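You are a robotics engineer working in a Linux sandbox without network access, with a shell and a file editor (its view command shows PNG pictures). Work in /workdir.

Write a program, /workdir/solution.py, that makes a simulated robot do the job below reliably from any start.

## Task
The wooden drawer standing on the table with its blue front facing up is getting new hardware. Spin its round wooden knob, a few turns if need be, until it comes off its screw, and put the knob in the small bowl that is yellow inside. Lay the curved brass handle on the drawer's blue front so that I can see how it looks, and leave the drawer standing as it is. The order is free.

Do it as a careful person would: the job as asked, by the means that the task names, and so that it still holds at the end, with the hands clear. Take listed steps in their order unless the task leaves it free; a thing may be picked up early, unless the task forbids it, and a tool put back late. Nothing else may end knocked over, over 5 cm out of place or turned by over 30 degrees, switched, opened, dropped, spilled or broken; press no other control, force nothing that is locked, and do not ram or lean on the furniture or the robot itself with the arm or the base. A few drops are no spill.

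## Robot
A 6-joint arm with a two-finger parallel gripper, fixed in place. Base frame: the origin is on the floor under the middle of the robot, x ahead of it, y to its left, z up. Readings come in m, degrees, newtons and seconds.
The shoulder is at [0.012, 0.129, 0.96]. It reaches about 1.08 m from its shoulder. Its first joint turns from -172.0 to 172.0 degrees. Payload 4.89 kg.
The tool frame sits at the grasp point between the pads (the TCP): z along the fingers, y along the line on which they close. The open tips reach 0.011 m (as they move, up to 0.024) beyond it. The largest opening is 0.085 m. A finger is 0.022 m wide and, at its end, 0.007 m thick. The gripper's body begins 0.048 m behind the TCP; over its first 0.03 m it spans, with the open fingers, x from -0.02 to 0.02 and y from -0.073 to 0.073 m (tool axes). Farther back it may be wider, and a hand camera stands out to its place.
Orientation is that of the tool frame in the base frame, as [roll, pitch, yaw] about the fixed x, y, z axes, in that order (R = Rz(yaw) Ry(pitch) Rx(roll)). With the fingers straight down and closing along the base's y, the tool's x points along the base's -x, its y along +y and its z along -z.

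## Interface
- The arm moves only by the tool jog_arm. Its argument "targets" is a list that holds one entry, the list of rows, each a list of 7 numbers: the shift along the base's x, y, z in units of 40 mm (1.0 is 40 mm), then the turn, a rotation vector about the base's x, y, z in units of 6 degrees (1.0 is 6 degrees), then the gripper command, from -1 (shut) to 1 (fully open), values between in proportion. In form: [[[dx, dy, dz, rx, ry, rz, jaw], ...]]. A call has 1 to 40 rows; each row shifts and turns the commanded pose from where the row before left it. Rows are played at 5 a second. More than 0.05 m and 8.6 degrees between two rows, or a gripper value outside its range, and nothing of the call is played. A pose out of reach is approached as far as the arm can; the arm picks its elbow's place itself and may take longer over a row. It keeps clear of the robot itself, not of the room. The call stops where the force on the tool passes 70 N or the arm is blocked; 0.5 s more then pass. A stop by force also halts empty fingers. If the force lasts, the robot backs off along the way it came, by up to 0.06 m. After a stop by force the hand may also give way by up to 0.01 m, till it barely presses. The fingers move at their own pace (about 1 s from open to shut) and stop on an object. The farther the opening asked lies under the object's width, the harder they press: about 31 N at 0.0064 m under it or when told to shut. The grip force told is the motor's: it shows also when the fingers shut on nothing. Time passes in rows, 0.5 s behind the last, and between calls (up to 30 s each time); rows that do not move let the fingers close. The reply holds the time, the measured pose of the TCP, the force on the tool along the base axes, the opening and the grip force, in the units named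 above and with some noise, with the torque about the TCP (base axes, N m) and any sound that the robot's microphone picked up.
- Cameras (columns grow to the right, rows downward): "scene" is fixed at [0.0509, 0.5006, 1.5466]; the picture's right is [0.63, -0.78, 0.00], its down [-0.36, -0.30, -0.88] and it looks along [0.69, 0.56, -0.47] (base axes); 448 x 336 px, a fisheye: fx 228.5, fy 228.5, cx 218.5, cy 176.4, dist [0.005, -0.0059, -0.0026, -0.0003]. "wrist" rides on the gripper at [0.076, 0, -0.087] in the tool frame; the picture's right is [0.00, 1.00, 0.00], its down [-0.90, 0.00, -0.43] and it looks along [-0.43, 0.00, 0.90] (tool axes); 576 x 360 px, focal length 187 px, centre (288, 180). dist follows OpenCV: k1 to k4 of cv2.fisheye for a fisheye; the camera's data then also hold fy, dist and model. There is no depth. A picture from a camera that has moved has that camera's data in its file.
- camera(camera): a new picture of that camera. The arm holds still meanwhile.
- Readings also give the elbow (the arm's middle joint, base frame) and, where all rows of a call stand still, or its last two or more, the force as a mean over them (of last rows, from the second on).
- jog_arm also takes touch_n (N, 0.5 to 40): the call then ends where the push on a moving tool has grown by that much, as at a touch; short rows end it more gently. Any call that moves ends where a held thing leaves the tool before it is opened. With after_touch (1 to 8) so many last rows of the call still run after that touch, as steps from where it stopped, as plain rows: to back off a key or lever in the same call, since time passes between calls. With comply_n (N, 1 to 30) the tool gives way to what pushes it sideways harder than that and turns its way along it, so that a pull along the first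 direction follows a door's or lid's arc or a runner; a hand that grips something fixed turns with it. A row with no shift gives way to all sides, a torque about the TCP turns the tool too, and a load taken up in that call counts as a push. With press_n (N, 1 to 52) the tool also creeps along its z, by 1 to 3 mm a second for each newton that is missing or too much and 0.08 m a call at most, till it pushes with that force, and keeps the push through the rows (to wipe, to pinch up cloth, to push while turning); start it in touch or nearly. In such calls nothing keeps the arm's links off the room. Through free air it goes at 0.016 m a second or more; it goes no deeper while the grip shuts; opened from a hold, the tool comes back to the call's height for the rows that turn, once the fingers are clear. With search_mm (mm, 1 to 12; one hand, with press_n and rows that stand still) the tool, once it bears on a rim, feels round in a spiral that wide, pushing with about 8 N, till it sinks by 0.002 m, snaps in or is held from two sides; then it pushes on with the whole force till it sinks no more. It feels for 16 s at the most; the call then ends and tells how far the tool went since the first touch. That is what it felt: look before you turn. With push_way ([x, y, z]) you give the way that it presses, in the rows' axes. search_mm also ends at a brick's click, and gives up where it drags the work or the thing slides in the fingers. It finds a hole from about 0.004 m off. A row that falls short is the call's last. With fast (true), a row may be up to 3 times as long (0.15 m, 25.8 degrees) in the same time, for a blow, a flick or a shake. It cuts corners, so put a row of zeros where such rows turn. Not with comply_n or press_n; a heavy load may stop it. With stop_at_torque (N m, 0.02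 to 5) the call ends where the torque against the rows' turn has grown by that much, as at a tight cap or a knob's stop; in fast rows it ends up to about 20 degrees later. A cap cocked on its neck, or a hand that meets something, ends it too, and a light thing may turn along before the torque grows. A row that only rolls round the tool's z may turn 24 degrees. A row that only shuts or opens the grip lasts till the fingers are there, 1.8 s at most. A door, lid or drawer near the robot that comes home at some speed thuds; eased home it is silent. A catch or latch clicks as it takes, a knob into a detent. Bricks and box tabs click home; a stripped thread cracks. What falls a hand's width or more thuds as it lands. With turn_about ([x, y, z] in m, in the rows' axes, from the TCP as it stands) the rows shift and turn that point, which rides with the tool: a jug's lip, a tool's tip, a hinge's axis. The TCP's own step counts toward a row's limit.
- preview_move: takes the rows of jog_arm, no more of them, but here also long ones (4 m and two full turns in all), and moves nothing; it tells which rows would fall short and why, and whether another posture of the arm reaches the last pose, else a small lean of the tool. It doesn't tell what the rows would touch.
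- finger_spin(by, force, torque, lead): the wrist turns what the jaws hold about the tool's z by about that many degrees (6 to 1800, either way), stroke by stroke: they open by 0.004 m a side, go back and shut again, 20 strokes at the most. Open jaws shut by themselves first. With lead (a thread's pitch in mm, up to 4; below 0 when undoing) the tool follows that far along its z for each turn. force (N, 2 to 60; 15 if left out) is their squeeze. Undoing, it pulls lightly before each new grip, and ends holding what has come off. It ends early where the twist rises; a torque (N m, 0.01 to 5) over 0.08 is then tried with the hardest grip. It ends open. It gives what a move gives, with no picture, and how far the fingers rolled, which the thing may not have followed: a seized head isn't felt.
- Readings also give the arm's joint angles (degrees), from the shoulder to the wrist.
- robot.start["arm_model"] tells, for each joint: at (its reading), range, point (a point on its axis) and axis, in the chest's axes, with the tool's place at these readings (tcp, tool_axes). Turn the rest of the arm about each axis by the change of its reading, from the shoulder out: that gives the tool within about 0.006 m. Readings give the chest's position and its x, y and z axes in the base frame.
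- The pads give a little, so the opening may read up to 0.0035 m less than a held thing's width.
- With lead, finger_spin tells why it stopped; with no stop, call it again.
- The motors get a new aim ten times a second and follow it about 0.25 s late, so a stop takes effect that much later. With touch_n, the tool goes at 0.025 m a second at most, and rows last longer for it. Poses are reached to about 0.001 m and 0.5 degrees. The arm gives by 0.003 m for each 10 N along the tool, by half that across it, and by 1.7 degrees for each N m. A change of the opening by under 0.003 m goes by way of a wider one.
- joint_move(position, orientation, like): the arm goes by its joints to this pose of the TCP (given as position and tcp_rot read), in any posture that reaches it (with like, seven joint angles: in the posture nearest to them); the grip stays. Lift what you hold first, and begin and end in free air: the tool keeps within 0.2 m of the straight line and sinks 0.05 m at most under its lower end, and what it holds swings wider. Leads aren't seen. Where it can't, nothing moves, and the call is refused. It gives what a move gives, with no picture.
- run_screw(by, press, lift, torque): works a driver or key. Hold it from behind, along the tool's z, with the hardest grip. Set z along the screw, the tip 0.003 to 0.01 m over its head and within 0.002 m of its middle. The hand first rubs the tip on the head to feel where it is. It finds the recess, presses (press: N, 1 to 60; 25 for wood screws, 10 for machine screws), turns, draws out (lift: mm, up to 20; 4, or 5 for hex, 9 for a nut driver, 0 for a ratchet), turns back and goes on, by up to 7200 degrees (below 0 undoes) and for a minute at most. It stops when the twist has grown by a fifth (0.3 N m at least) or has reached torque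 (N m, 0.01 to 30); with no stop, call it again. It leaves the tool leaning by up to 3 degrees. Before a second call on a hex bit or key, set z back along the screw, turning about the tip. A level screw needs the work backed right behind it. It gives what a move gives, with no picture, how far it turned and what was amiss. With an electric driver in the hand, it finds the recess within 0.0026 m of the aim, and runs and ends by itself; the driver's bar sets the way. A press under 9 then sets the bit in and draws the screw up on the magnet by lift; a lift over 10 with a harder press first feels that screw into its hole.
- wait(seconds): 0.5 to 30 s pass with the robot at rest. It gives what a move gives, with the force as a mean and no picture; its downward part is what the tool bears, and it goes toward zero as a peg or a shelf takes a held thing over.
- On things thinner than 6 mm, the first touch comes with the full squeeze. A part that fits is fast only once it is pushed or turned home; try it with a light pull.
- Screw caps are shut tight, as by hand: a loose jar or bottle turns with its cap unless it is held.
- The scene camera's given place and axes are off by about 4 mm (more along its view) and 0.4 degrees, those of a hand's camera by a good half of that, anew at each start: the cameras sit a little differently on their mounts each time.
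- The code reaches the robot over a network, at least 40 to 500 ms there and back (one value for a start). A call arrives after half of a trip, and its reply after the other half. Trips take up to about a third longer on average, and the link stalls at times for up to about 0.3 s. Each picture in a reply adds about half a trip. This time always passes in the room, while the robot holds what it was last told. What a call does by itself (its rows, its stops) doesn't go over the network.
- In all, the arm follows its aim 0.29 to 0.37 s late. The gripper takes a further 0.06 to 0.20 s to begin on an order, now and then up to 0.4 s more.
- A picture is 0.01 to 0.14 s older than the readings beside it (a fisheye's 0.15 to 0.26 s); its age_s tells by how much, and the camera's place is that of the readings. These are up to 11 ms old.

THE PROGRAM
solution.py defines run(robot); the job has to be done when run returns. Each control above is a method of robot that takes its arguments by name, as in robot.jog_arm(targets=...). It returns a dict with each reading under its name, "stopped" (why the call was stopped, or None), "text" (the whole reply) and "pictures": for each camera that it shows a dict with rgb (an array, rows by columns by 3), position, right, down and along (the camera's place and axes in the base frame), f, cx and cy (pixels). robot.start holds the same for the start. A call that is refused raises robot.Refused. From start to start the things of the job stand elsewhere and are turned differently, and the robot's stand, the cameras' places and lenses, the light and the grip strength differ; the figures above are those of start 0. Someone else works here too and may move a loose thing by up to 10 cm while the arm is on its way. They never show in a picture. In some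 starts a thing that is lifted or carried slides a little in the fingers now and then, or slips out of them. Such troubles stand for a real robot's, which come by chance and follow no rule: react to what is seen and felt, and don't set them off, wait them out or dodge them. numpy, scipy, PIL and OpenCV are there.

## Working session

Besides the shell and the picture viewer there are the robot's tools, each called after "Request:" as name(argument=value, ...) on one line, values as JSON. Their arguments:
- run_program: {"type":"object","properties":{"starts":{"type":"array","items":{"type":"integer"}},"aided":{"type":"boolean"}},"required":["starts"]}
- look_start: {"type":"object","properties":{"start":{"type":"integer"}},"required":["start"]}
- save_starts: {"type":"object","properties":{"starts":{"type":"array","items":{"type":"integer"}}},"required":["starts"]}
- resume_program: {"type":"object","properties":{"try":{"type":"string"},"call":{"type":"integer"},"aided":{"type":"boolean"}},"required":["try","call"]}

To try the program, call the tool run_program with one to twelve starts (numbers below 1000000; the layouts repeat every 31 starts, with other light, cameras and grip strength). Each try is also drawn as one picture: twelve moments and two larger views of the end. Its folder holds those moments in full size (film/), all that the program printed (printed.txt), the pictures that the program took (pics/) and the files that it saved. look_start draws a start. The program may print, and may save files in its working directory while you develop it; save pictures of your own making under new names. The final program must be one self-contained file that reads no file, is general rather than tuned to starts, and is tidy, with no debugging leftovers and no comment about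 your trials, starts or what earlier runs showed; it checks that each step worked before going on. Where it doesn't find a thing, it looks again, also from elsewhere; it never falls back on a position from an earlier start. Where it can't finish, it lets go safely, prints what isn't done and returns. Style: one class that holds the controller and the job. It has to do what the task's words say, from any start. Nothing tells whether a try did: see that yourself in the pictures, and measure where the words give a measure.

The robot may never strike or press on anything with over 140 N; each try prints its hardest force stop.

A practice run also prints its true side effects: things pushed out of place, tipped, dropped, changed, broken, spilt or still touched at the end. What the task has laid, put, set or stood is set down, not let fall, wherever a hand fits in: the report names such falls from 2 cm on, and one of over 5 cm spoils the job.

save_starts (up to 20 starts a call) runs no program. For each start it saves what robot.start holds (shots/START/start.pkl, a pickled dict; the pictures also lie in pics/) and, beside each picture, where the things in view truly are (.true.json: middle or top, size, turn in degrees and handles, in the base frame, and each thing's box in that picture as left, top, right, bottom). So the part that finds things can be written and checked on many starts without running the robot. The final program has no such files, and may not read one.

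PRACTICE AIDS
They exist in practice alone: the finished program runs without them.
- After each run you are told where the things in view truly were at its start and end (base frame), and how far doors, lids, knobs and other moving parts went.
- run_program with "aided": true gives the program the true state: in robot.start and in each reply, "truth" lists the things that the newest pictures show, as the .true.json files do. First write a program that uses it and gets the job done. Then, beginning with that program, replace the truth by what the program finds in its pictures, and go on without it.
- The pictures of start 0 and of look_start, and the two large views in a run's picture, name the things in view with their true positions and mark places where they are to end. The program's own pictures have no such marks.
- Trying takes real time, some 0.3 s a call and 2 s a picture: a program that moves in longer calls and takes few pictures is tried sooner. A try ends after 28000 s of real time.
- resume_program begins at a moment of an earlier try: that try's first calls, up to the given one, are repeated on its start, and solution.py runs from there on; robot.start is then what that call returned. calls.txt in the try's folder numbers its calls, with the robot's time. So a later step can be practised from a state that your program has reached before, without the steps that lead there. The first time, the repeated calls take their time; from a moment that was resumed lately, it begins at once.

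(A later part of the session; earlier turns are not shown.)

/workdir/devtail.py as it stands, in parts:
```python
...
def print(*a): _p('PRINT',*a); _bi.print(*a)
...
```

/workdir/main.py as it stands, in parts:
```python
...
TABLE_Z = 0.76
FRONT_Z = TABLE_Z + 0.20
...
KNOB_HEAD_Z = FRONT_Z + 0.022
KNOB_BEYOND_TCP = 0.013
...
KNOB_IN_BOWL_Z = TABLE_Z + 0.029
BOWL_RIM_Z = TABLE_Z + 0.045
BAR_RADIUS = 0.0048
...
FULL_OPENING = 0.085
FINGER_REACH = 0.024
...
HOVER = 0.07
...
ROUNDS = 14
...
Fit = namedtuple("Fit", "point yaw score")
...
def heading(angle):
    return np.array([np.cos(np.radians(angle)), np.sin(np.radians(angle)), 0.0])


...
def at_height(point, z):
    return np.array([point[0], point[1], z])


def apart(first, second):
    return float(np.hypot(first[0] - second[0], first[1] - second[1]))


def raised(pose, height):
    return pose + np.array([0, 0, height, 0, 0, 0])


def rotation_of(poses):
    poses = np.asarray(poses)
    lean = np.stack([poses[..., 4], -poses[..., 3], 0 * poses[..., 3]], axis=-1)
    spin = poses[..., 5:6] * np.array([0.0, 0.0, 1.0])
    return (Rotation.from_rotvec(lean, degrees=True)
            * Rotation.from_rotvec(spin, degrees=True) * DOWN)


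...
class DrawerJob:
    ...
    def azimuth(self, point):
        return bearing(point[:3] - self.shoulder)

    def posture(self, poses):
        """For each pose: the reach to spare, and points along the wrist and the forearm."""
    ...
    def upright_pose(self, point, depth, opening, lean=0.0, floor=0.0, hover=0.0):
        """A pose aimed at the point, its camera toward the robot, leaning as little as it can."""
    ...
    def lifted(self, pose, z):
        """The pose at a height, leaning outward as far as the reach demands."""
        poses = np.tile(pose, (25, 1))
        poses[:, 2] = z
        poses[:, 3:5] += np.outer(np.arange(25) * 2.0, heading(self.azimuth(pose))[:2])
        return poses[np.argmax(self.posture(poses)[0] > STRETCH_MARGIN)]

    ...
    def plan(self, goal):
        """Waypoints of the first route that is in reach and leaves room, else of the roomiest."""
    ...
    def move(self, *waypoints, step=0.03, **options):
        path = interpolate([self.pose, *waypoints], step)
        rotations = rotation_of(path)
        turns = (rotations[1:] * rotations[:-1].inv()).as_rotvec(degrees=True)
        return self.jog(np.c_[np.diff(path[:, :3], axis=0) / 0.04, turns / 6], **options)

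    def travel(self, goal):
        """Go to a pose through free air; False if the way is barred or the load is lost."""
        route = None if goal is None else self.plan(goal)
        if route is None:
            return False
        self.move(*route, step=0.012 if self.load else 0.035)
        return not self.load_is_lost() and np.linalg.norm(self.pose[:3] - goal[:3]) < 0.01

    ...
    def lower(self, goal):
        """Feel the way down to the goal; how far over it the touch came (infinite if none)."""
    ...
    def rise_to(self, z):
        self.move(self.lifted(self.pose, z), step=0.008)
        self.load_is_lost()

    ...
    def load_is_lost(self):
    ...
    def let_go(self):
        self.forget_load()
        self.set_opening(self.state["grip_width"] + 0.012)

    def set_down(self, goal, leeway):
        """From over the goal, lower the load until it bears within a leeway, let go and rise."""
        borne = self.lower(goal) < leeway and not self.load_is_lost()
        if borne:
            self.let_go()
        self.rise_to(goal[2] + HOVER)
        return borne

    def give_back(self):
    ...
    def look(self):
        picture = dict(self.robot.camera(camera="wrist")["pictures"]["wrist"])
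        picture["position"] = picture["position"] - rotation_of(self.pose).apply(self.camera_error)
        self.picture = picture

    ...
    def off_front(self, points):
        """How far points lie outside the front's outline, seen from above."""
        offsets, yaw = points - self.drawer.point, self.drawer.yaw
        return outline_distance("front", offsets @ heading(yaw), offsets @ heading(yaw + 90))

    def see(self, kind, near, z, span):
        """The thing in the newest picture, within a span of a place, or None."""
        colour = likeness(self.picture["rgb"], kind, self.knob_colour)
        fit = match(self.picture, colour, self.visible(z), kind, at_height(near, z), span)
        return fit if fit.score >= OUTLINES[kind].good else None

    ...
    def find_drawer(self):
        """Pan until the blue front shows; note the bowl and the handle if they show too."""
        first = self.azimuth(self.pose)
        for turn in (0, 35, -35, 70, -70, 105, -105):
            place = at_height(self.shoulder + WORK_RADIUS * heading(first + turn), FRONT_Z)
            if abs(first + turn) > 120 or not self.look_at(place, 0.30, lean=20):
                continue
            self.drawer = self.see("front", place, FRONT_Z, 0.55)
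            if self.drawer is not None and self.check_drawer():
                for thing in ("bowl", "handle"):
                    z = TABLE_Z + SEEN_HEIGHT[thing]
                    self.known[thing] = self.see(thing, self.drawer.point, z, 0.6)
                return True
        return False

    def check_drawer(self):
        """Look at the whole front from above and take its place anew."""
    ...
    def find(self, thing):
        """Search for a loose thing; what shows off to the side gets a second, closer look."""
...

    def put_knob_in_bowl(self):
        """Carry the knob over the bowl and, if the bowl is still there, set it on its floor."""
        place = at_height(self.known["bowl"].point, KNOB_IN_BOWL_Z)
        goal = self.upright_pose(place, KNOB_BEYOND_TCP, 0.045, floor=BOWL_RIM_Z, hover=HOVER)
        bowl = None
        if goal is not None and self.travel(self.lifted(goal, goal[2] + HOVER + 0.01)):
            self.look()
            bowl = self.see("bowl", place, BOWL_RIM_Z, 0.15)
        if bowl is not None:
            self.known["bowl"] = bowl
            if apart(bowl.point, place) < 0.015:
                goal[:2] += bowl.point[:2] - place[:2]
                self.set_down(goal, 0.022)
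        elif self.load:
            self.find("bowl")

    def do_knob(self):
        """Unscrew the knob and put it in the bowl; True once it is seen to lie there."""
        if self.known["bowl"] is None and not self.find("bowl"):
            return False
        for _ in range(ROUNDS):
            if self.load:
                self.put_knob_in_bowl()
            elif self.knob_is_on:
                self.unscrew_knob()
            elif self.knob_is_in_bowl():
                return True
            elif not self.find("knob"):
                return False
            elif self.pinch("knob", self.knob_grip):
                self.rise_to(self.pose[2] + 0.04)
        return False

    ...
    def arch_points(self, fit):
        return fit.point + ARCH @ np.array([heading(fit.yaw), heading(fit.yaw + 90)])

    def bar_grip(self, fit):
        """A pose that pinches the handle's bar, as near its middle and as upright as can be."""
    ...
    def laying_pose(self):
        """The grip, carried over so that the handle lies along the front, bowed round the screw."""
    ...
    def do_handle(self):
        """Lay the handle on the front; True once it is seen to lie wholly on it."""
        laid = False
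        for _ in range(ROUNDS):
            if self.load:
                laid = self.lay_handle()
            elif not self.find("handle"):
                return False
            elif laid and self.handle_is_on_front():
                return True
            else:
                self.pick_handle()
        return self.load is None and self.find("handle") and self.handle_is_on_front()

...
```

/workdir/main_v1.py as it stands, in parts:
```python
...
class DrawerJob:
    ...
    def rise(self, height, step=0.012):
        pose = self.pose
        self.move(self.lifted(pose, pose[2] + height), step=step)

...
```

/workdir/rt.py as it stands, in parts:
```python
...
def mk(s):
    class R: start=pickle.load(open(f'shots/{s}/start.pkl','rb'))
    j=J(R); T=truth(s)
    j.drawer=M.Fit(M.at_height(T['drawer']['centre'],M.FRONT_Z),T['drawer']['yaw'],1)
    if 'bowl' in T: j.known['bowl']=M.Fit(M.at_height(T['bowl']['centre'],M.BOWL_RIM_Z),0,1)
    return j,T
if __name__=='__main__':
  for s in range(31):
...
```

```bash
cd /workdir && cat > mc.py <<'EOF'
from rt import *
from main import *
from multiprocessing import Pool
def one(seed):
    rng=np.random.default_rng(seed); j,T=mk(0); sh=j.shoulder
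    P=lambda r,a,z: at_height(sh+rng.uniform(*r)*heading(rng.uniform(*a)),z)
    d=P((0.72,0.85),(36,62),FRONT_Z); j.drawer=Fit(d,rng.uniform(0,180),1)
    while True:
        b=P((0.72,1.025),(58,85),BOWL_RIM_Z)
        if j.off_front(b)>0.095: break
    while True:
        h=Fit(P((0.74,0.95),(13,36),TABLE_Z+BAR_RADIUS),rng.uniform(0,360),1)
        if j.off_front(h.point)>0.065 and j.off_front(j.arch_points(h)).min()>0.035: break
    j.known['bowl']=Fit(b,0,1); j.known['handle']=h; out=[]
    j._pose=np.r_[0.4,0.25,1.15,0,0,0]
    def go(name,g):
        if g is None: out.append(name+' nopose'); return False
        if j.plan(g) is None: out.append(name+' noroute'); return False
        if j.posture(g[None])[0][0]<0: out.append(name+' reach')
        j._pose=g.copy(); return True
    az=j.azimuth(d)
    go('check',j.upright_pose(d,0.19,FULL_OPENING,12))
    for yaw in (az+80,az-100): go('kv',j.lifted(np.r_[d[:2],0,0,0,yaw],KNOB_HEAD_Z+0.058))
    j._pose=np.r_[d[:2],1.026,0,0,az+140]; j.load='knob'; j.opening=0; j.knob_is_on=False
    g=j.upright_pose(at_height(b,KNOB_IN_BOWL_Z),0.013,0.045,floor=BOWL_RIM_Z,hover=HOVER)
    go('bowl',None if g is None else j.lifted(g,g[2]+0.08))
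    j.load=None; j.opening=0.045
    go('bowllook',j.upright_pose(at_height(b,TABLE_Z),0.24,FULL_OPENING,8)); j.opening=0.085
    go('handlelook',j.upright_pose(at_height(h.point,TABLE_Z),0.24,FULL_OPENING,8)); j.opening=0.026
    g=j.bar_grip(h)
    if go('hgrip',None if g is None else j.lifted(g,g[2]+HOVER)):
        tips=g[:3]+rotation_of(g).apply([0,0,FINGER_REACH-BAR_RADIUS]); e=abs((tips-h.point)@heading(h.yaw))
        if e>0.03: out.append('drag')
        else:
            go('hgrip2',raised(g,0.04))
            j.taken_at=g; j.load='handle'; j.opening=0; j._pose=j.lifted(g,g[2]+HOVER)
            go('check2',j.upright_pose(d,0.19,FULL_OPENING,12))
            l=j.laying_pose(); go('lay',None if l is None else j.lifted(l,l[2]+0.06))
            if l is not None:
                sk=abs(np.sin(np.radians(l[5]-g[5]+h.yaw-j.drawer.yaw)))
                if sk>0.1: out.append('skew %.2f lean %d'%(sk,np.hypot(*g[3:5])))
    f=lambda p:(round(apart(p,sh),2),round(j.azimuth(p)),round(float(j.off_front(p)),2))
    return seed,out,f(d),f(b),f(h.point)
if __name__=='__main__':
    R=Pool().map(one,range(int(sys.argv[1])))
    from collections import Counter
    for r in R:
        if r[1]: print(str(r).replace('np.float64',''))
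    print(Counter(o[:12] for r in R for o in r[1]))
EOF
nproc; OMP_NUM_THREADS=1 OPENBLAS_NUM_THREADS=1 timeout 550 python3 mc.py 400
```

```text
2
(1, ['bowl nopose'], (0.79, 61, -0.07), (1.01, 66, 0.14), (0.83, 32, 0.3))
(7, ['bowl nopose'], (0.8, 59, -0.07), (0.99, 58, 0.12), (0.91, 31, 0.26))
(9, ['drag'], (0.83, 43, -0.07), (0.96, 77, 0.31), (0.93, 33, 0.08))
(11, ['bowl nopose'], (0.74, 49, -0.07), (1.0, 60, 0.13), (0.82, 25, 0.12))
(35, ['bowl nopose'], (0.76, 48, -0.07), (1.01, 61, 0.24), (0.74, 23, 0.17))
(53, ['bowl nopose'], (0.72, 55, -0.07), (1.0, 61, 0.13), (0.88, 32, 0.28))
(59, ['bowl nopose'], (0.8, 57, -0.07), (1.02, 61, 0.11), (0.94, 23, 0.38))
(63, ['bowl nopose'], (0.79, 62, -0.07), (1.02, 71, 0.18), (0.84, 17, 0.55))
(82, ['bowl nopose'], (0.85, 58, -0.07), (1.02, 69, 0.16), (0.94, 18, 0.55))
(94, ['bowl nopose'], (0.75, 57, -0.07), (0.99, 66, 0.1), (0.94, 24, 0.31))
(116, ['bowl nopose'], (0.74, 59, -0.07), (1.01, 72, 0.25), (0.87, 20, 0.31))
(126, ['bowl nopose'], (0.72, 60, -0.07), (1.02, 61, 0.17), (0.76, 32, 0.22))
(162, ['bowl nopose'], (0.73, 42, -0.07), (0.97, 58, 0.15), (0.86, 19, 0.15))
(170, ['bowl nopose'], (0.82, 61, -0.07), (1.01, 63, 0.13), (0.94, 14, 0.52))
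(179, ['bowl nopose'], (0.84, 60, -0.07), (0.99, 69, 0.12), (0.94, 23, 0.33))
(196, ['bowl nopose'], (0.83, 47, -0.07), (1.0, 61, 0.1), (0.74, 15, 0.25))
(199, ['bowl nopose'], (0.81, 52, -0.07), (1.02, 65, 0.24), (0.75, 21, 0.34))
(229, ['bowl nopose'], (0.83, 60, -0.07), (0.96, 71, 0.12), (0.74, 27, 0.33))
(243, ['bowl nopose'], (0.78, 59, -0.07), (1.0, 66, 0.15), (0.81, 22, 0.32))
(250, ['bowl nopose'], (0.75, 53, -0.07), (0.97, 62, 0.19), (0.85, 32, 0.14))
(256, ['bowl nopose'], (0.81, 62, -0.07), (1.01, 74, 0.19), (0.93, 26, 0.29))
(258, ['bowl nopose'], (0.77, 59, -0.07), (0.99, 74, 0.14), (0.85, 22, 0.36))
(339, ['bowl nopose'], (0.76, 59, -0.07), (0.98, 63, 0.16), (0.86, 19, 0.35))
(383, ['bowl nopose'], (0.73, 57, -0.07), (0.96, 67, 0.15), (0.76, 17, 0.32))
(384, ['bowl nopose'], (0.78, 61, -0.07), (0.98, 73, 0.11), (0.8, 13, 0.46))
(389, ['bowl nopose'], (0.72, 50, -0.07), (1.02, 58, 0.16), (0.9, 25, 0.31))
Counter({'bowl nopose': 25, 'drag': 1})
```

```bash
cd /workdir && cat > /tmp/t.py <<'EOF'
import sys; sys.path.insert(0,'/workdir')
from rt import *
from main import *
for seed in [1,7,11,35,53,59,63,82,94,116,126,162,170,179,196,199,229,243,250,256,258,339,383,384,389]:
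    rng=np.random.default_rng(seed); j,T=mk(0); sh=j.shoulder
    P=lambda r,a,z: at_height(sh+rng.uniform(*r)*heading(rng.uniform(*a)),z)
    d=P((0.72,0.85),(36,62),FRONT_Z); j.drawer=Fit(d,rng.uniform(0,180),1)
    while True:
        b=P((0.72,1.025),(58,85),BOWL_RIM_Z)
        if j.off_front(b)>0.095: break
    j.known['bowl']=Fit(b,0,1)
    j._pose=np.r_[d[:2],1.026,0,0,j.azimuth(d)+140]; j.load='knob'; j.opening=0; j.knob_is_on=False
    for h in (0.01,0.02,0.03,0.04,0.05,0.06,0.08):
        g=j.upright_pose(at_height(b,KNOB_IN_BOWL_Z+h),0.013,0.045,floor=BOWL_RIM_Z,hover=HOVER)
        if g is not None: break
    print(seed,round(apart(b,sh),2),round(j.azimuth(b)-j.azimuth(d)),h,None if g is None else np.round(g[3:]))
EOF
python3 /tmp/t.py
```

```text
1 1.01 6 0.06 [11. 25. 66.]
7 0.99 -1 0.03 [  4.  22. 118.]
11 1.0 11 0.04 [12. 21. 60.]
35 1.01 13 0.05 [13. 24. 61.]
53 1.0 6 0.05 [17. 22. 31.]
59 1.02 3 0.08 [18. 24. 31.]
63 1.02 10 0.08 [14. 30. 71.]
82 1.02 11 0.06 [11. 28. 69.]
94 0.99 10 0.03 [12. 18. 36.]
116 1.01 13 0.05 [ 8. 26. 72.]
126 1.02 1 0.06 [14. 26. 61.]
162 0.97 16 0.01 [ 8. 13. 58.]
170 1.01 2 0.06 [ 10.  29. -87.]
179 0.99 8 0.03 [  0.  22. -81.]
196 1.0 14 0.04 [12. 21. 61.]
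199 1.02 13 0.08 [14. 30. 65.]
229 0.96 11 0.01 [ 8. 10. 41.]
243 1.0 7 0.04 [10. 22. 66.]
250 0.97 9 0.02 [ 8. 16. 62.]
256 1.01 12 0.05 [ 8. 26. 74.]
258 0.99 15 0.03 [ 6. 20. 74.]
339 0.98 4 0.02 [ 8. 16. 63.]
383 0.96 10 0.01 [ 5. 11. 67.]
384 0.98 12 0.02 [ 9. 16. 43.]
389 1.02 9 0.06 [16. 26. 58.]
```

```bash
cd /workdir && python3 - <<'EOF'
s=open('main.py').read()
def rep(a,b):
    global s
    assert s.count(a)==1,(s.count(a),a)
    s=s.replace(a,b)
a=s.index('    def put_knob_in_bowl(self):'); b=s.index('    def do_knob(self):')
s=s[:a]+'''    def bowl_pose(self):
        """A pose that holds the knob in the bowl, and by how much the arm has to stay higher."""
        for higher in (0.0, 0.018, 0.036):
            place = at_height(self.known["bowl"].point, KNOB_IN_BOWL_Z + higher)
            pose = self.upright_pose(place, KNOB_BEYOND_TCP, 0.045, floor=BOWL_RIM_Z, hover=HOVER)
            if pose is not None:
                break
        return pose, higher

    def put_knob_in_bowl(self):
        """Carry the knob over the bowl and, if the bowl is still there, set it on its floor."""
        expected, bowl = self.known["bowl"].point, None
        goal, higher = self.bowl_pose()
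        if goal is not None and self.travel(self.lifted(goal, goal[2] + HOVER)):
            self.look()
            bowl = self.see("bowl", expected, BOWL_RIM_Z, 0.15)
        if bowl is None:
            if self.load:
                self.find("bowl")
            return
        self.known["bowl"] = bowl
        if apart(bowl.point, expected) < 0.015:
            goal[:2] += bowl.point[:2] - expected[:2]
            self.set_down(goal, 0.022, feel=not higher)

'''+s[b:]
rep('''    def set_down(self, goal, leeway):
        """From over the goal, lower the load until it bears within a leeway, let go and rise."""
        borne = self.lower(goal) < leeway and not self.load_is_lost()
        if borne:
            self.let_go()
        self.rise_to(goal[2] + HOVER)
        return borne
''','''    def set_down(self, goal, leeway, feel=True):
        """Lower the load until it bears within a leeway (or just to the goal), let go and rise."""
        there = self.lower(goal) < leeway if feel else self.move(goal, step=0.005, touch_n=3)
        there = there and self.load is not None and not self.load_is_lost()
        if there:
            self.let_go()
        self.rise_to(goal[2] + HOVER)
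        return there
''')
rep('''        laid = False
        for _ in range(ROUNDS):''','''        self.check_drawer()
        laid = False
        for _ in range(ROUNDS):''')
open('main.py','w').write(s)
EOF
cat > hook3.py <<'EOF'
def _hook(job):
    rng=np.random.default_rng(int(job.state['position'][0]*1e4)+SEED)
    left={'knob':DROPS[0],'handle':DROPS[1]}
    real=_spy._r
    class R:
        Refused=real.Refused
        def __getattr__(s,n): return getattr(real,n)
        def jog_arm(s,targets,**k):
            rows=targets[0]; t=job.load
            if t and left[t] and len(rows)>=16 and not k:
                left[t]-=1
                i=int(rng.uniform(*SPAN)*(len(rows)-6))
                for r in rows[i:i+4]: r[6]=0.2 if t=='knob' else -0.3
                rows+= [] if len(rows)>=40 else []
                _bi.print('INJECT drop',t,'row',i,'of',len(rows),np.round(job.pose[:3]+0.04*np.sum(np.array(rows)[:i+2,:3],axis=0),3))
            return real.jog_arm(targets=[rows],**k)
    _spy._r=R()
EOF
(cat main.py devtail.py hook3.py; echo "SEED=0; DROPS=(1,1); SPAN=(0,1)") > solution.py
```

```text
(no output)
```

Request:
run_program(starts=[0,1,2,3,4,5,6,7,8,9,10,12], aided=true)

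```text
start 0: the program ran to its end; ended at 394 s after 109 calls; force stops 0; side effects: brass handle on the floor; brass handle was dropped, not set down; picture: runs/014_start0/film.png
truly, at the start (base frame, m): dresser drawer middle [0.59, 0.607, 0.864], turned 147.0 degrees; old wooden knob middle [0.59, 0.607, 0.975], turned 147.0 degrees; small bowl middle [0.269, 0.868, 0.783], turned -93.0 degrees; curved brass handle middle [0.777, 0.38, 0.765], turned 154.0 degrees
truly, at the end (base frame, m): dresser drawer middle [0.59, 0.607, 0.864], turned 147.0 degrees; old wooden knob middle [0.269, 0.864, 0.782], turned 140.0 degrees; small bowl middle [0.269, 0.868, 0.783], turned -93.0 degrees; pull sleeve middle [0.35, 1.173, 0.77], its own corners [[0.336, 1.09, 0.769], [0.422, 1.125, 0.764], [0.356, 1.256, 0.77], [0.281, 1.221, 0.77]], 93% lying open; wrapped cup pull middle [0.344, 1.183, 0.772], turned -65.0 degrees; cup pull middle [0.249, 1.264, 0.771], turned 55.0 degrees; pull sleeve middle [0.468, 1.044, 0.77], its own corners [[0.439, 1.123, 0.768], [0.382, 1.049, 0.764], [0.504, 0.969, 0.77], [0.552, 1.037, 0.77]], 92% lying open; wrapped cup pull middle [0.478, 1.038, 0.772], turned 145.0 degrees
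INJECT drop knob row 10 of 40 [0.497 0.682 1.027]
The knob is not in the fingers; looking for it.
Done: the knob is in the bowl.
INJECT drop handle row 32 of 40 [0.608 0.53  1.073]
The handle is not in the fingers; looking for it.
Not done: it was not seen that the handle lies on the drawer's front.

start 1: the program ran to its end; ended at 855 s after 360 calls; force stops 0; side effects: dresser drawer/cap on the floor; picture: runs/014_start1/film.png
truly, at the start (base frame, m): dresser drawer middle [0.681, 0.497, 0.864], turned -128.0 degrees; small bowl middle [0.296, 0.967, 0.783], turned 76.0 degrees; curved brass handle middle [0.767, 0.356, 0.765], turned 173.0 degrees
truly, at the end (base frame, m): dresser drawer middle [0.681, 0.498, 0.864], turned -128.0 degrees; small bowl middle [0.296, 0.967, 0.783], turned 76.0 degrees; curved brass handle middle [0.693, 0.485, 0.965], turned -128.0 degrees
INJECT drop knob row 22 of 40 [0.569 0.631 0.942]
The knob is not in the fingers; looking for it.
Not done: it was not seen that the knob is in the bowl.
INJECT drop handle row 10 of 40 [0.765 0.341 0.997]
The handle is not in the fingers; looking for it.
Done: the handle lies on the drawer's front.

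start 2: the program ran to its end; ended at 496 s after 155 calls; force stops 0; side effects: none; picture: runs/014_start2/film.png
truly, at the start (base frame, m): dresser drawer middle [0.657, 0.547, 0.864], turned -12.0 degrees; old wooden knob middle [0.657, 0.547, 0.975], turned -12.0 degrees; small bowl middle [0.336, 0.832, 0.783], turned 150.0 degrees; curved brass handle middle [0.84, 0.375, 0.765], turned 132.0 degrees
truly, at the end (base frame, m): dresser drawer middle [0.658, 0.545, 0.864], turned -12.0 degrees; old wooden knob middle [0.616, 0.795, 0.777], turned -133.0 degrees; small bowl middle [0.336, 0.832, 0.783], turned 150.0 degrees; curved brass handle middle [0.663, 0.561, 0.965], turned -11.0 degrees
INJECT drop knob row 19 of 40 [0.491 0.691 1.   ]
The knob is not in the fingers; looking for it.
Not done: it was not seen that the knob is in the bowl.
INJECT drop handle row 1 of 40 [0.83  0.367 0.889]
The handle is not in the fingers; looking for it.
Done: the handle lies on the drawer's front.

start 3: the program ran to its end; ended at 418 s after 106 calls; force stops 0; side effects: none; picture: runs/014_start3/film.png
truly, at the start (base frame, m): dresser drawer middle [0.622, 0.622, 0.864], turned -45.0 degrees; old wooden knob middle [0.622, 0.622, 0.975], turned -45.0 degrees; small bowl middle [0.271, 0.875, 0.783], turned 57.0 degrees; curved brass handle middle [0.837, 0.422, 0.765], turned 104.0 degrees
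truly, at the end (base frame, m): dresser drawer middle [0.62, 0.623, 0.864], turned -46.0 degrees; old wooden knob middle [0.271, 0.877, 0.782], turned -114.0 degrees; small bowl middle [0.271, 0.875, 0.783], turned 57.0 degrees; curved brass handle middle [0.604, 0.608, 0.965], turned -46.0 degrees
INJECT drop knob row 19 of 40 [0.439 0.754 1.002]
The knob is not in the fingers; looking for it.
Done: the knob is in the bowl.
INJECT drop handle row 7 of 40 [0.804 0.432 0.955]
The handle is not in the fingers; looking for it.
Done: the handle lies on the drawer's front.

start 4: the program ran to its end; ended at 437 s after 117 calls; force stops 0; side effects: none; picture: runs/014_start4/film.png
truly, at the start (base frame, m): dresser drawer middle [0.721, 0.495, 0.864], turned -57.0 degrees; old wooden knob middle [0.721, 0.495, 0.975], turned -57.0 degrees; small bowl middle [0.256, 0.926, 0.783], turned 74.0 degrees; curved brass handle middle [0.888, 0.317, 0.765], turned -98.0 degrees
truly, at the end (base frame, m): dresser drawer middle [0.721, 0.495, 0.864], turned -57.0 degrees; small bowl middle [0.256, 0.926, 0.783], turned 74.0 degrees; curved brass handle middle [0.737, 0.502, 0.965], turned -57.0 degrees
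INJECT drop knob row 33 of 40 [0.521 0.677 0.907]
The knob is not in the fingers; looking for it.
Done: the knob is in the bowl.
INJECT drop handle row 15 of 40 [0.904 0.316 1.053]
The handle is not in the fingers; looking for it.
Done: the handle lies on the drawer's front.

start 5: the program ran to its end; ended at 489 s after 138 calls; force stops 0; side effects: brass handle was dropped, not set down; curved brass handle was let fall 24 cm into its place; picture: runs/014_start5/film.png
truly, at the start (base frame, m): dresser drawer middle [0.602, 0.486, 0.864], turned -134.0 degrees; old wooden knob middle [0.602, 0.486, 0.975], turned -134.0 degrees; small bowl middle [0.218, 0.906, 0.783], turned -4.0 degrees; curved brass handle middle [0.711, 0.364, 0.765], turned 105.0 degrees
truly, at the end (base frame, m): dresser drawer middle [0.6, 0.485, 0.864], turned -134.0 degrees; old wooden knob middle [0.215, 0.903, 0.782], turned -53.0 degrees; small bowl middle [0.218, 0.906, 0.783], turned -4.0 degrees; pull sleeve middle [0.397, 1.044, 0.77], its own corners [[0.368, 1.123, 0.768], [0.311, 1.049, 0.764], [0.433, 0.969, 0.77], [0.48, 1.037, 0.77]], 92% lying open; wrapped cup pull middle [0.407, 1.039, 0.772], turned 145.0 degrees; pull sleeve middle [0.278, 1.173, 0.77], its own corners [[0.265, 1.09, 0.769], [0.351, 1.126, 0.764], [0.285, 1.256, 0.77], [0.21, 1.221, 0.77]], 93% lying open; wrapped cup pull middle [0.273, 1.183, 0.772], turned -65.0 degrees; empty sleeve middle [0.486, 0.871, 0.761], its own corners [[0.522, 0.789, 0.762], [0.575, 0.866, 0.763], [0.452, 0.951, 0.761], [0.4, 0.875, 0.763]], 100% lying open; cup pull middle [0.177, 1.264, 0.771], turned 55.0 degrees
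INJECT drop knob row 3 of 40 [0.585 0.501 1.026]
The knob is not in the fingers; looking for it.
Done: the knob is in the bowl.
INJECT drop handle row 25 of 38 [0.646 0.398 1.061]
The handle is not in the fingers; looking for it.
Not done: it was not seen that the handle lies on the drawer's front.

start 6: the program ran to its end; ended at 369 s after 101 calls; force stops 0; side effects: none; picture: runs/014_start6/film.png
truly, at the start (base frame, m): dresser drawer middle [0.546, 0.594, 0.864], turned -26.0 degrees; old wooden knob middle [0.546, 0.594, 0.975], turned -26.0 degrees; small bowl middle [0.163, 0.948, 0.783], turned 127.0 degrees; curved brass handle middle [0.756, 0.342, 0.765], turned -95.0 degrees
truly, at the end (base frame, m): dresser drawer middle [0.544, 0.593, 0.864], turned -26.0 degrees; old wooden knob middle [0.165, 0.954, 0.782], turned 91.0 degrees; small bowl middle [0.163, 0.948, 0.783], turned 127.0 degrees; curved brass handle middle [0.55, 0.61, 0.965], turned 153.0 degrees
INJECT drop knob row 24 of 40 [0.361 0.759 0.985]
The knob is not in the fingers; looking for it.
Done: the knob is in the bowl.
INJECT drop handle row 18 of 40 [0.681 0.42  1.045]
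The handle is not in the fingers; looking for it.
Done: the handle lies on the drawer's front.

start 7: the program ran to its end; ended at 414 s after 124 calls; force stops 0; side effects: none; picture: runs/014_start7/film.png
truly, at the start (base frame, m): dresser drawer middle [0.587, 0.587, 0.864], turned -45.0 degrees; old wooden knob middle [0.587, 0.587, 0.975], turned -45.0 degrees; small bowl middle [0.281, 0.737, 0.783], turned 173.0 degrees; curved brass handle middle [0.808, 0.455, 0.765], turned 99.0 degrees
truly, at the end (base frame, m): dresser drawer middle [0.586, 0.588, 0.864], turned -45.0 degrees; old wooden knob middle [0.279, 0.734, 0.782], turned -23.0 degrees; small bowl middle [0.281, 0.737, 0.783], turned 173.0 degrees; curved brass handle middle [0.569, 0.574, 0.965], turned 135.0 degrees
INJECT drop knob row 9 of 36 [0.483 0.638 1.026]
The knob is not in the fingers; looking for it.
Done: the knob is in the bowl.
INJECT drop handle row 19 of 40 [0.793 0.453 1.099]
The handle is not in the fingers; looking for it.
Done: the handle lies on the drawer's front.

start 8: the program ran to its end; ended at 465 s after 143 calls; force stops 0; side effects: none; picture: runs/014_start8/film.png
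truly, at the start (base frame, m): dresser drawer middle [0.622, 0.527, 0.864], turned -74.0 degrees; old wooden knob middle [0.622, 0.527, 0.975], turned -74.0 degrees; small bowl middle [0.349, 0.946, 0.783], turned 98.0 degrees; curved brass handle middle [0.916, 0.218, 0.765], turned 55.0 degrees
truly, at the end (base frame, m): dresser drawer middle [0.622, 0.526, 0.864], turned -74.0 degrees; old wooden knob middle [0.354, 0.941, 0.781], turned -102.0 degrees; small bowl middle [0.349, 0.946, 0.783], turned 98.0 degrees; curved brass handle middle [0.6, 0.522, 0.965], turned 107.0 degrees
INJECT drop knob row 7 of 40 [0.582 0.585 1.027]
The knob is not in the fingers; looking for it.
Done: the knob is in the bowl.
INJECT drop handle row 18 of 40 [0.781 0.333 1.028]
The handle is not in the fingers; looking for it.
Done: the handle lies on the drawer's front.

start 9: the program ran to its end; ended at 457 s after 143 calls; force stops 0; side effects: brass handle was dropped, not set down; dresser drawer/cap was dropped, not set down; old wooden knob was let fall 18 cm into its place; curved brass handle was let fall 21 cm into its place; picture: runs/014_start9/film.png
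truly, at the start (base frame, m): dresser drawer middle [0.613, 0.487, 0.864], turned 71.0 degrees; old wooden knob middle [0.613, 0.487, 0.975], turned 71.0 degrees; small bowl middle [0.319, 0.696, 0.783], turned -5.0 degrees; curved brass handle middle [0.798, 0.38, 0.765], turned 55.0 degrees
truly, at the end (base frame, m): dresser drawer middle [0.613, 0.486, 0.864], turned 71.0 degrees; old wooden knob middle [0.315, 0.63, 0.773], turned 161.0 degrees; small bowl middle [0.319, 0.697, 0.783], turned -5.0 degrees; sanding block middle [1.025, 0.389, 0.775], turned 35.0 degrees
INJECT drop knob row 27 of 40 [0.466 0.589 0.962]
The knob is not in the fingers; looking for it.
Not done: it was not seen that the knob is in the bowl.
INJECT drop handle row 23 of 35 [0.654 0.435 1.062]
The handle is not in the fingers; looking for it.
Not done: it was not seen that the handle lies on the drawer's front.

start 10: the program ran to its end; ended at 343 s after 71 calls; force stops 0; side effects: brass handle on the floor; brass handle was dropped, not set down; dresser drawer/cap was dropped, not set down; old wooden knob was let fall 14 cm into its place; picture: runs/014_start10/film.png
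truly, at the start (base frame, m): dresser drawer middle [0.611, 0.571, 0.864], turned 124.0 degrees; small bowl middle [0.419, 0.795, 0.783], turned 116.0 degrees; curved brass handle middle [0.813, 0.283, 0.765], turned -70.0 degrees
truly, at the end (base frame, m): dresser drawer middle [0.609, 0.57, 0.864], turned 124.0 degrees; old wooden knob middle [0.419, 0.815, 0.782], turned 34.0 degrees; small bowl middle [0.419, 0.795, 0.783], turned 116.0 degrees; curved brass handle middle [0.159, -0.253, 0.005], turned 152.0 degrees; pull sleeve middle [0.35, 1.173, 0.77], its own corners [[0.336, 1.09, 0.769], [0.422, 1.125, 0.764], [0.356, 1.256, 0.77], [0.281, 1.221, 0.77]], 93% lying open; wrapped cup pull middle [0.344, 1.183, 0.772], turned -65.0 degrees; pull sleeve middle [0.468, 1.044, 0.77], its own corners [[0.439, 1.123, 0.768], [0.382, 1.049, 0.764], [0.504, 0.969, 0.77], [0.552, 1.037, 0.77]], 92% lying open; wrapped cup pull middle [0.478, 1.038, 0.772], turned 145.0 degrees; cup pull middle [0.249, 1.264, 0.771], turned 55.0 degrees
INJECT drop knob row 29 of 36 [0.443 0.766 0.917]
The knob is not in the fingers; looking for it.
Done: the knob is in the bowl.
INJECT drop handle row 22 of 40 [0.707 0.412 1.045]
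The handle is not in the fingers; looking for it.
Not done: it was not seen that the handle lies on the drawer's front.

start 12: the program ran to its end; ended at 456 s after 151 calls; force stops 0; side effects: brass handle was dropped, not set down; curved brass handle was let fall 18 cm into its place; picture: runs/014_start12/film.png
truly, at the start (base frame, m): dresser drawer middle [0.628, 0.564, 0.864], turned -73.0 degrees; small bowl middle [0.346, 0.952, 0.783], turned -131.0 degrees; curved brass handle middle [0.847, 0.416, 0.765], turned -180.0 degrees
truly, at the end (base frame, m): dresser drawer middle [0.626, 0.564, 0.864], turned -73.0 degrees; curved brass handle middle [0.879, 0.576, 0.765], turned 168.0 degrees; cross screwdriver middle [0.813, 0.672, 0.775], turned -35.0 degrees; sanding block middle [1.061, 0.424, 0.775], turned 35.0 degrees; machine screw middle [0.786, 0.837, 0.763], turned 53.0 degrees; machine screw middle [0.783, 0.857, 0.763], turned 39.0 degrees; machine screw middle [0.762, 0.86, 0.763], turned 25.0 degrees
INJECT drop knob row 9 of 40 [0.553 0.659 1.026]
The knob is not in the fingers; looking for it.
Done: the knob is in the bowl.
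INJECT drop handle row 10 of 40 [0.847 0.4   0.997]
The handle is not in the fingers; looking for it.
Not done: it was not seen that the handle lies on the drawer's front.
```

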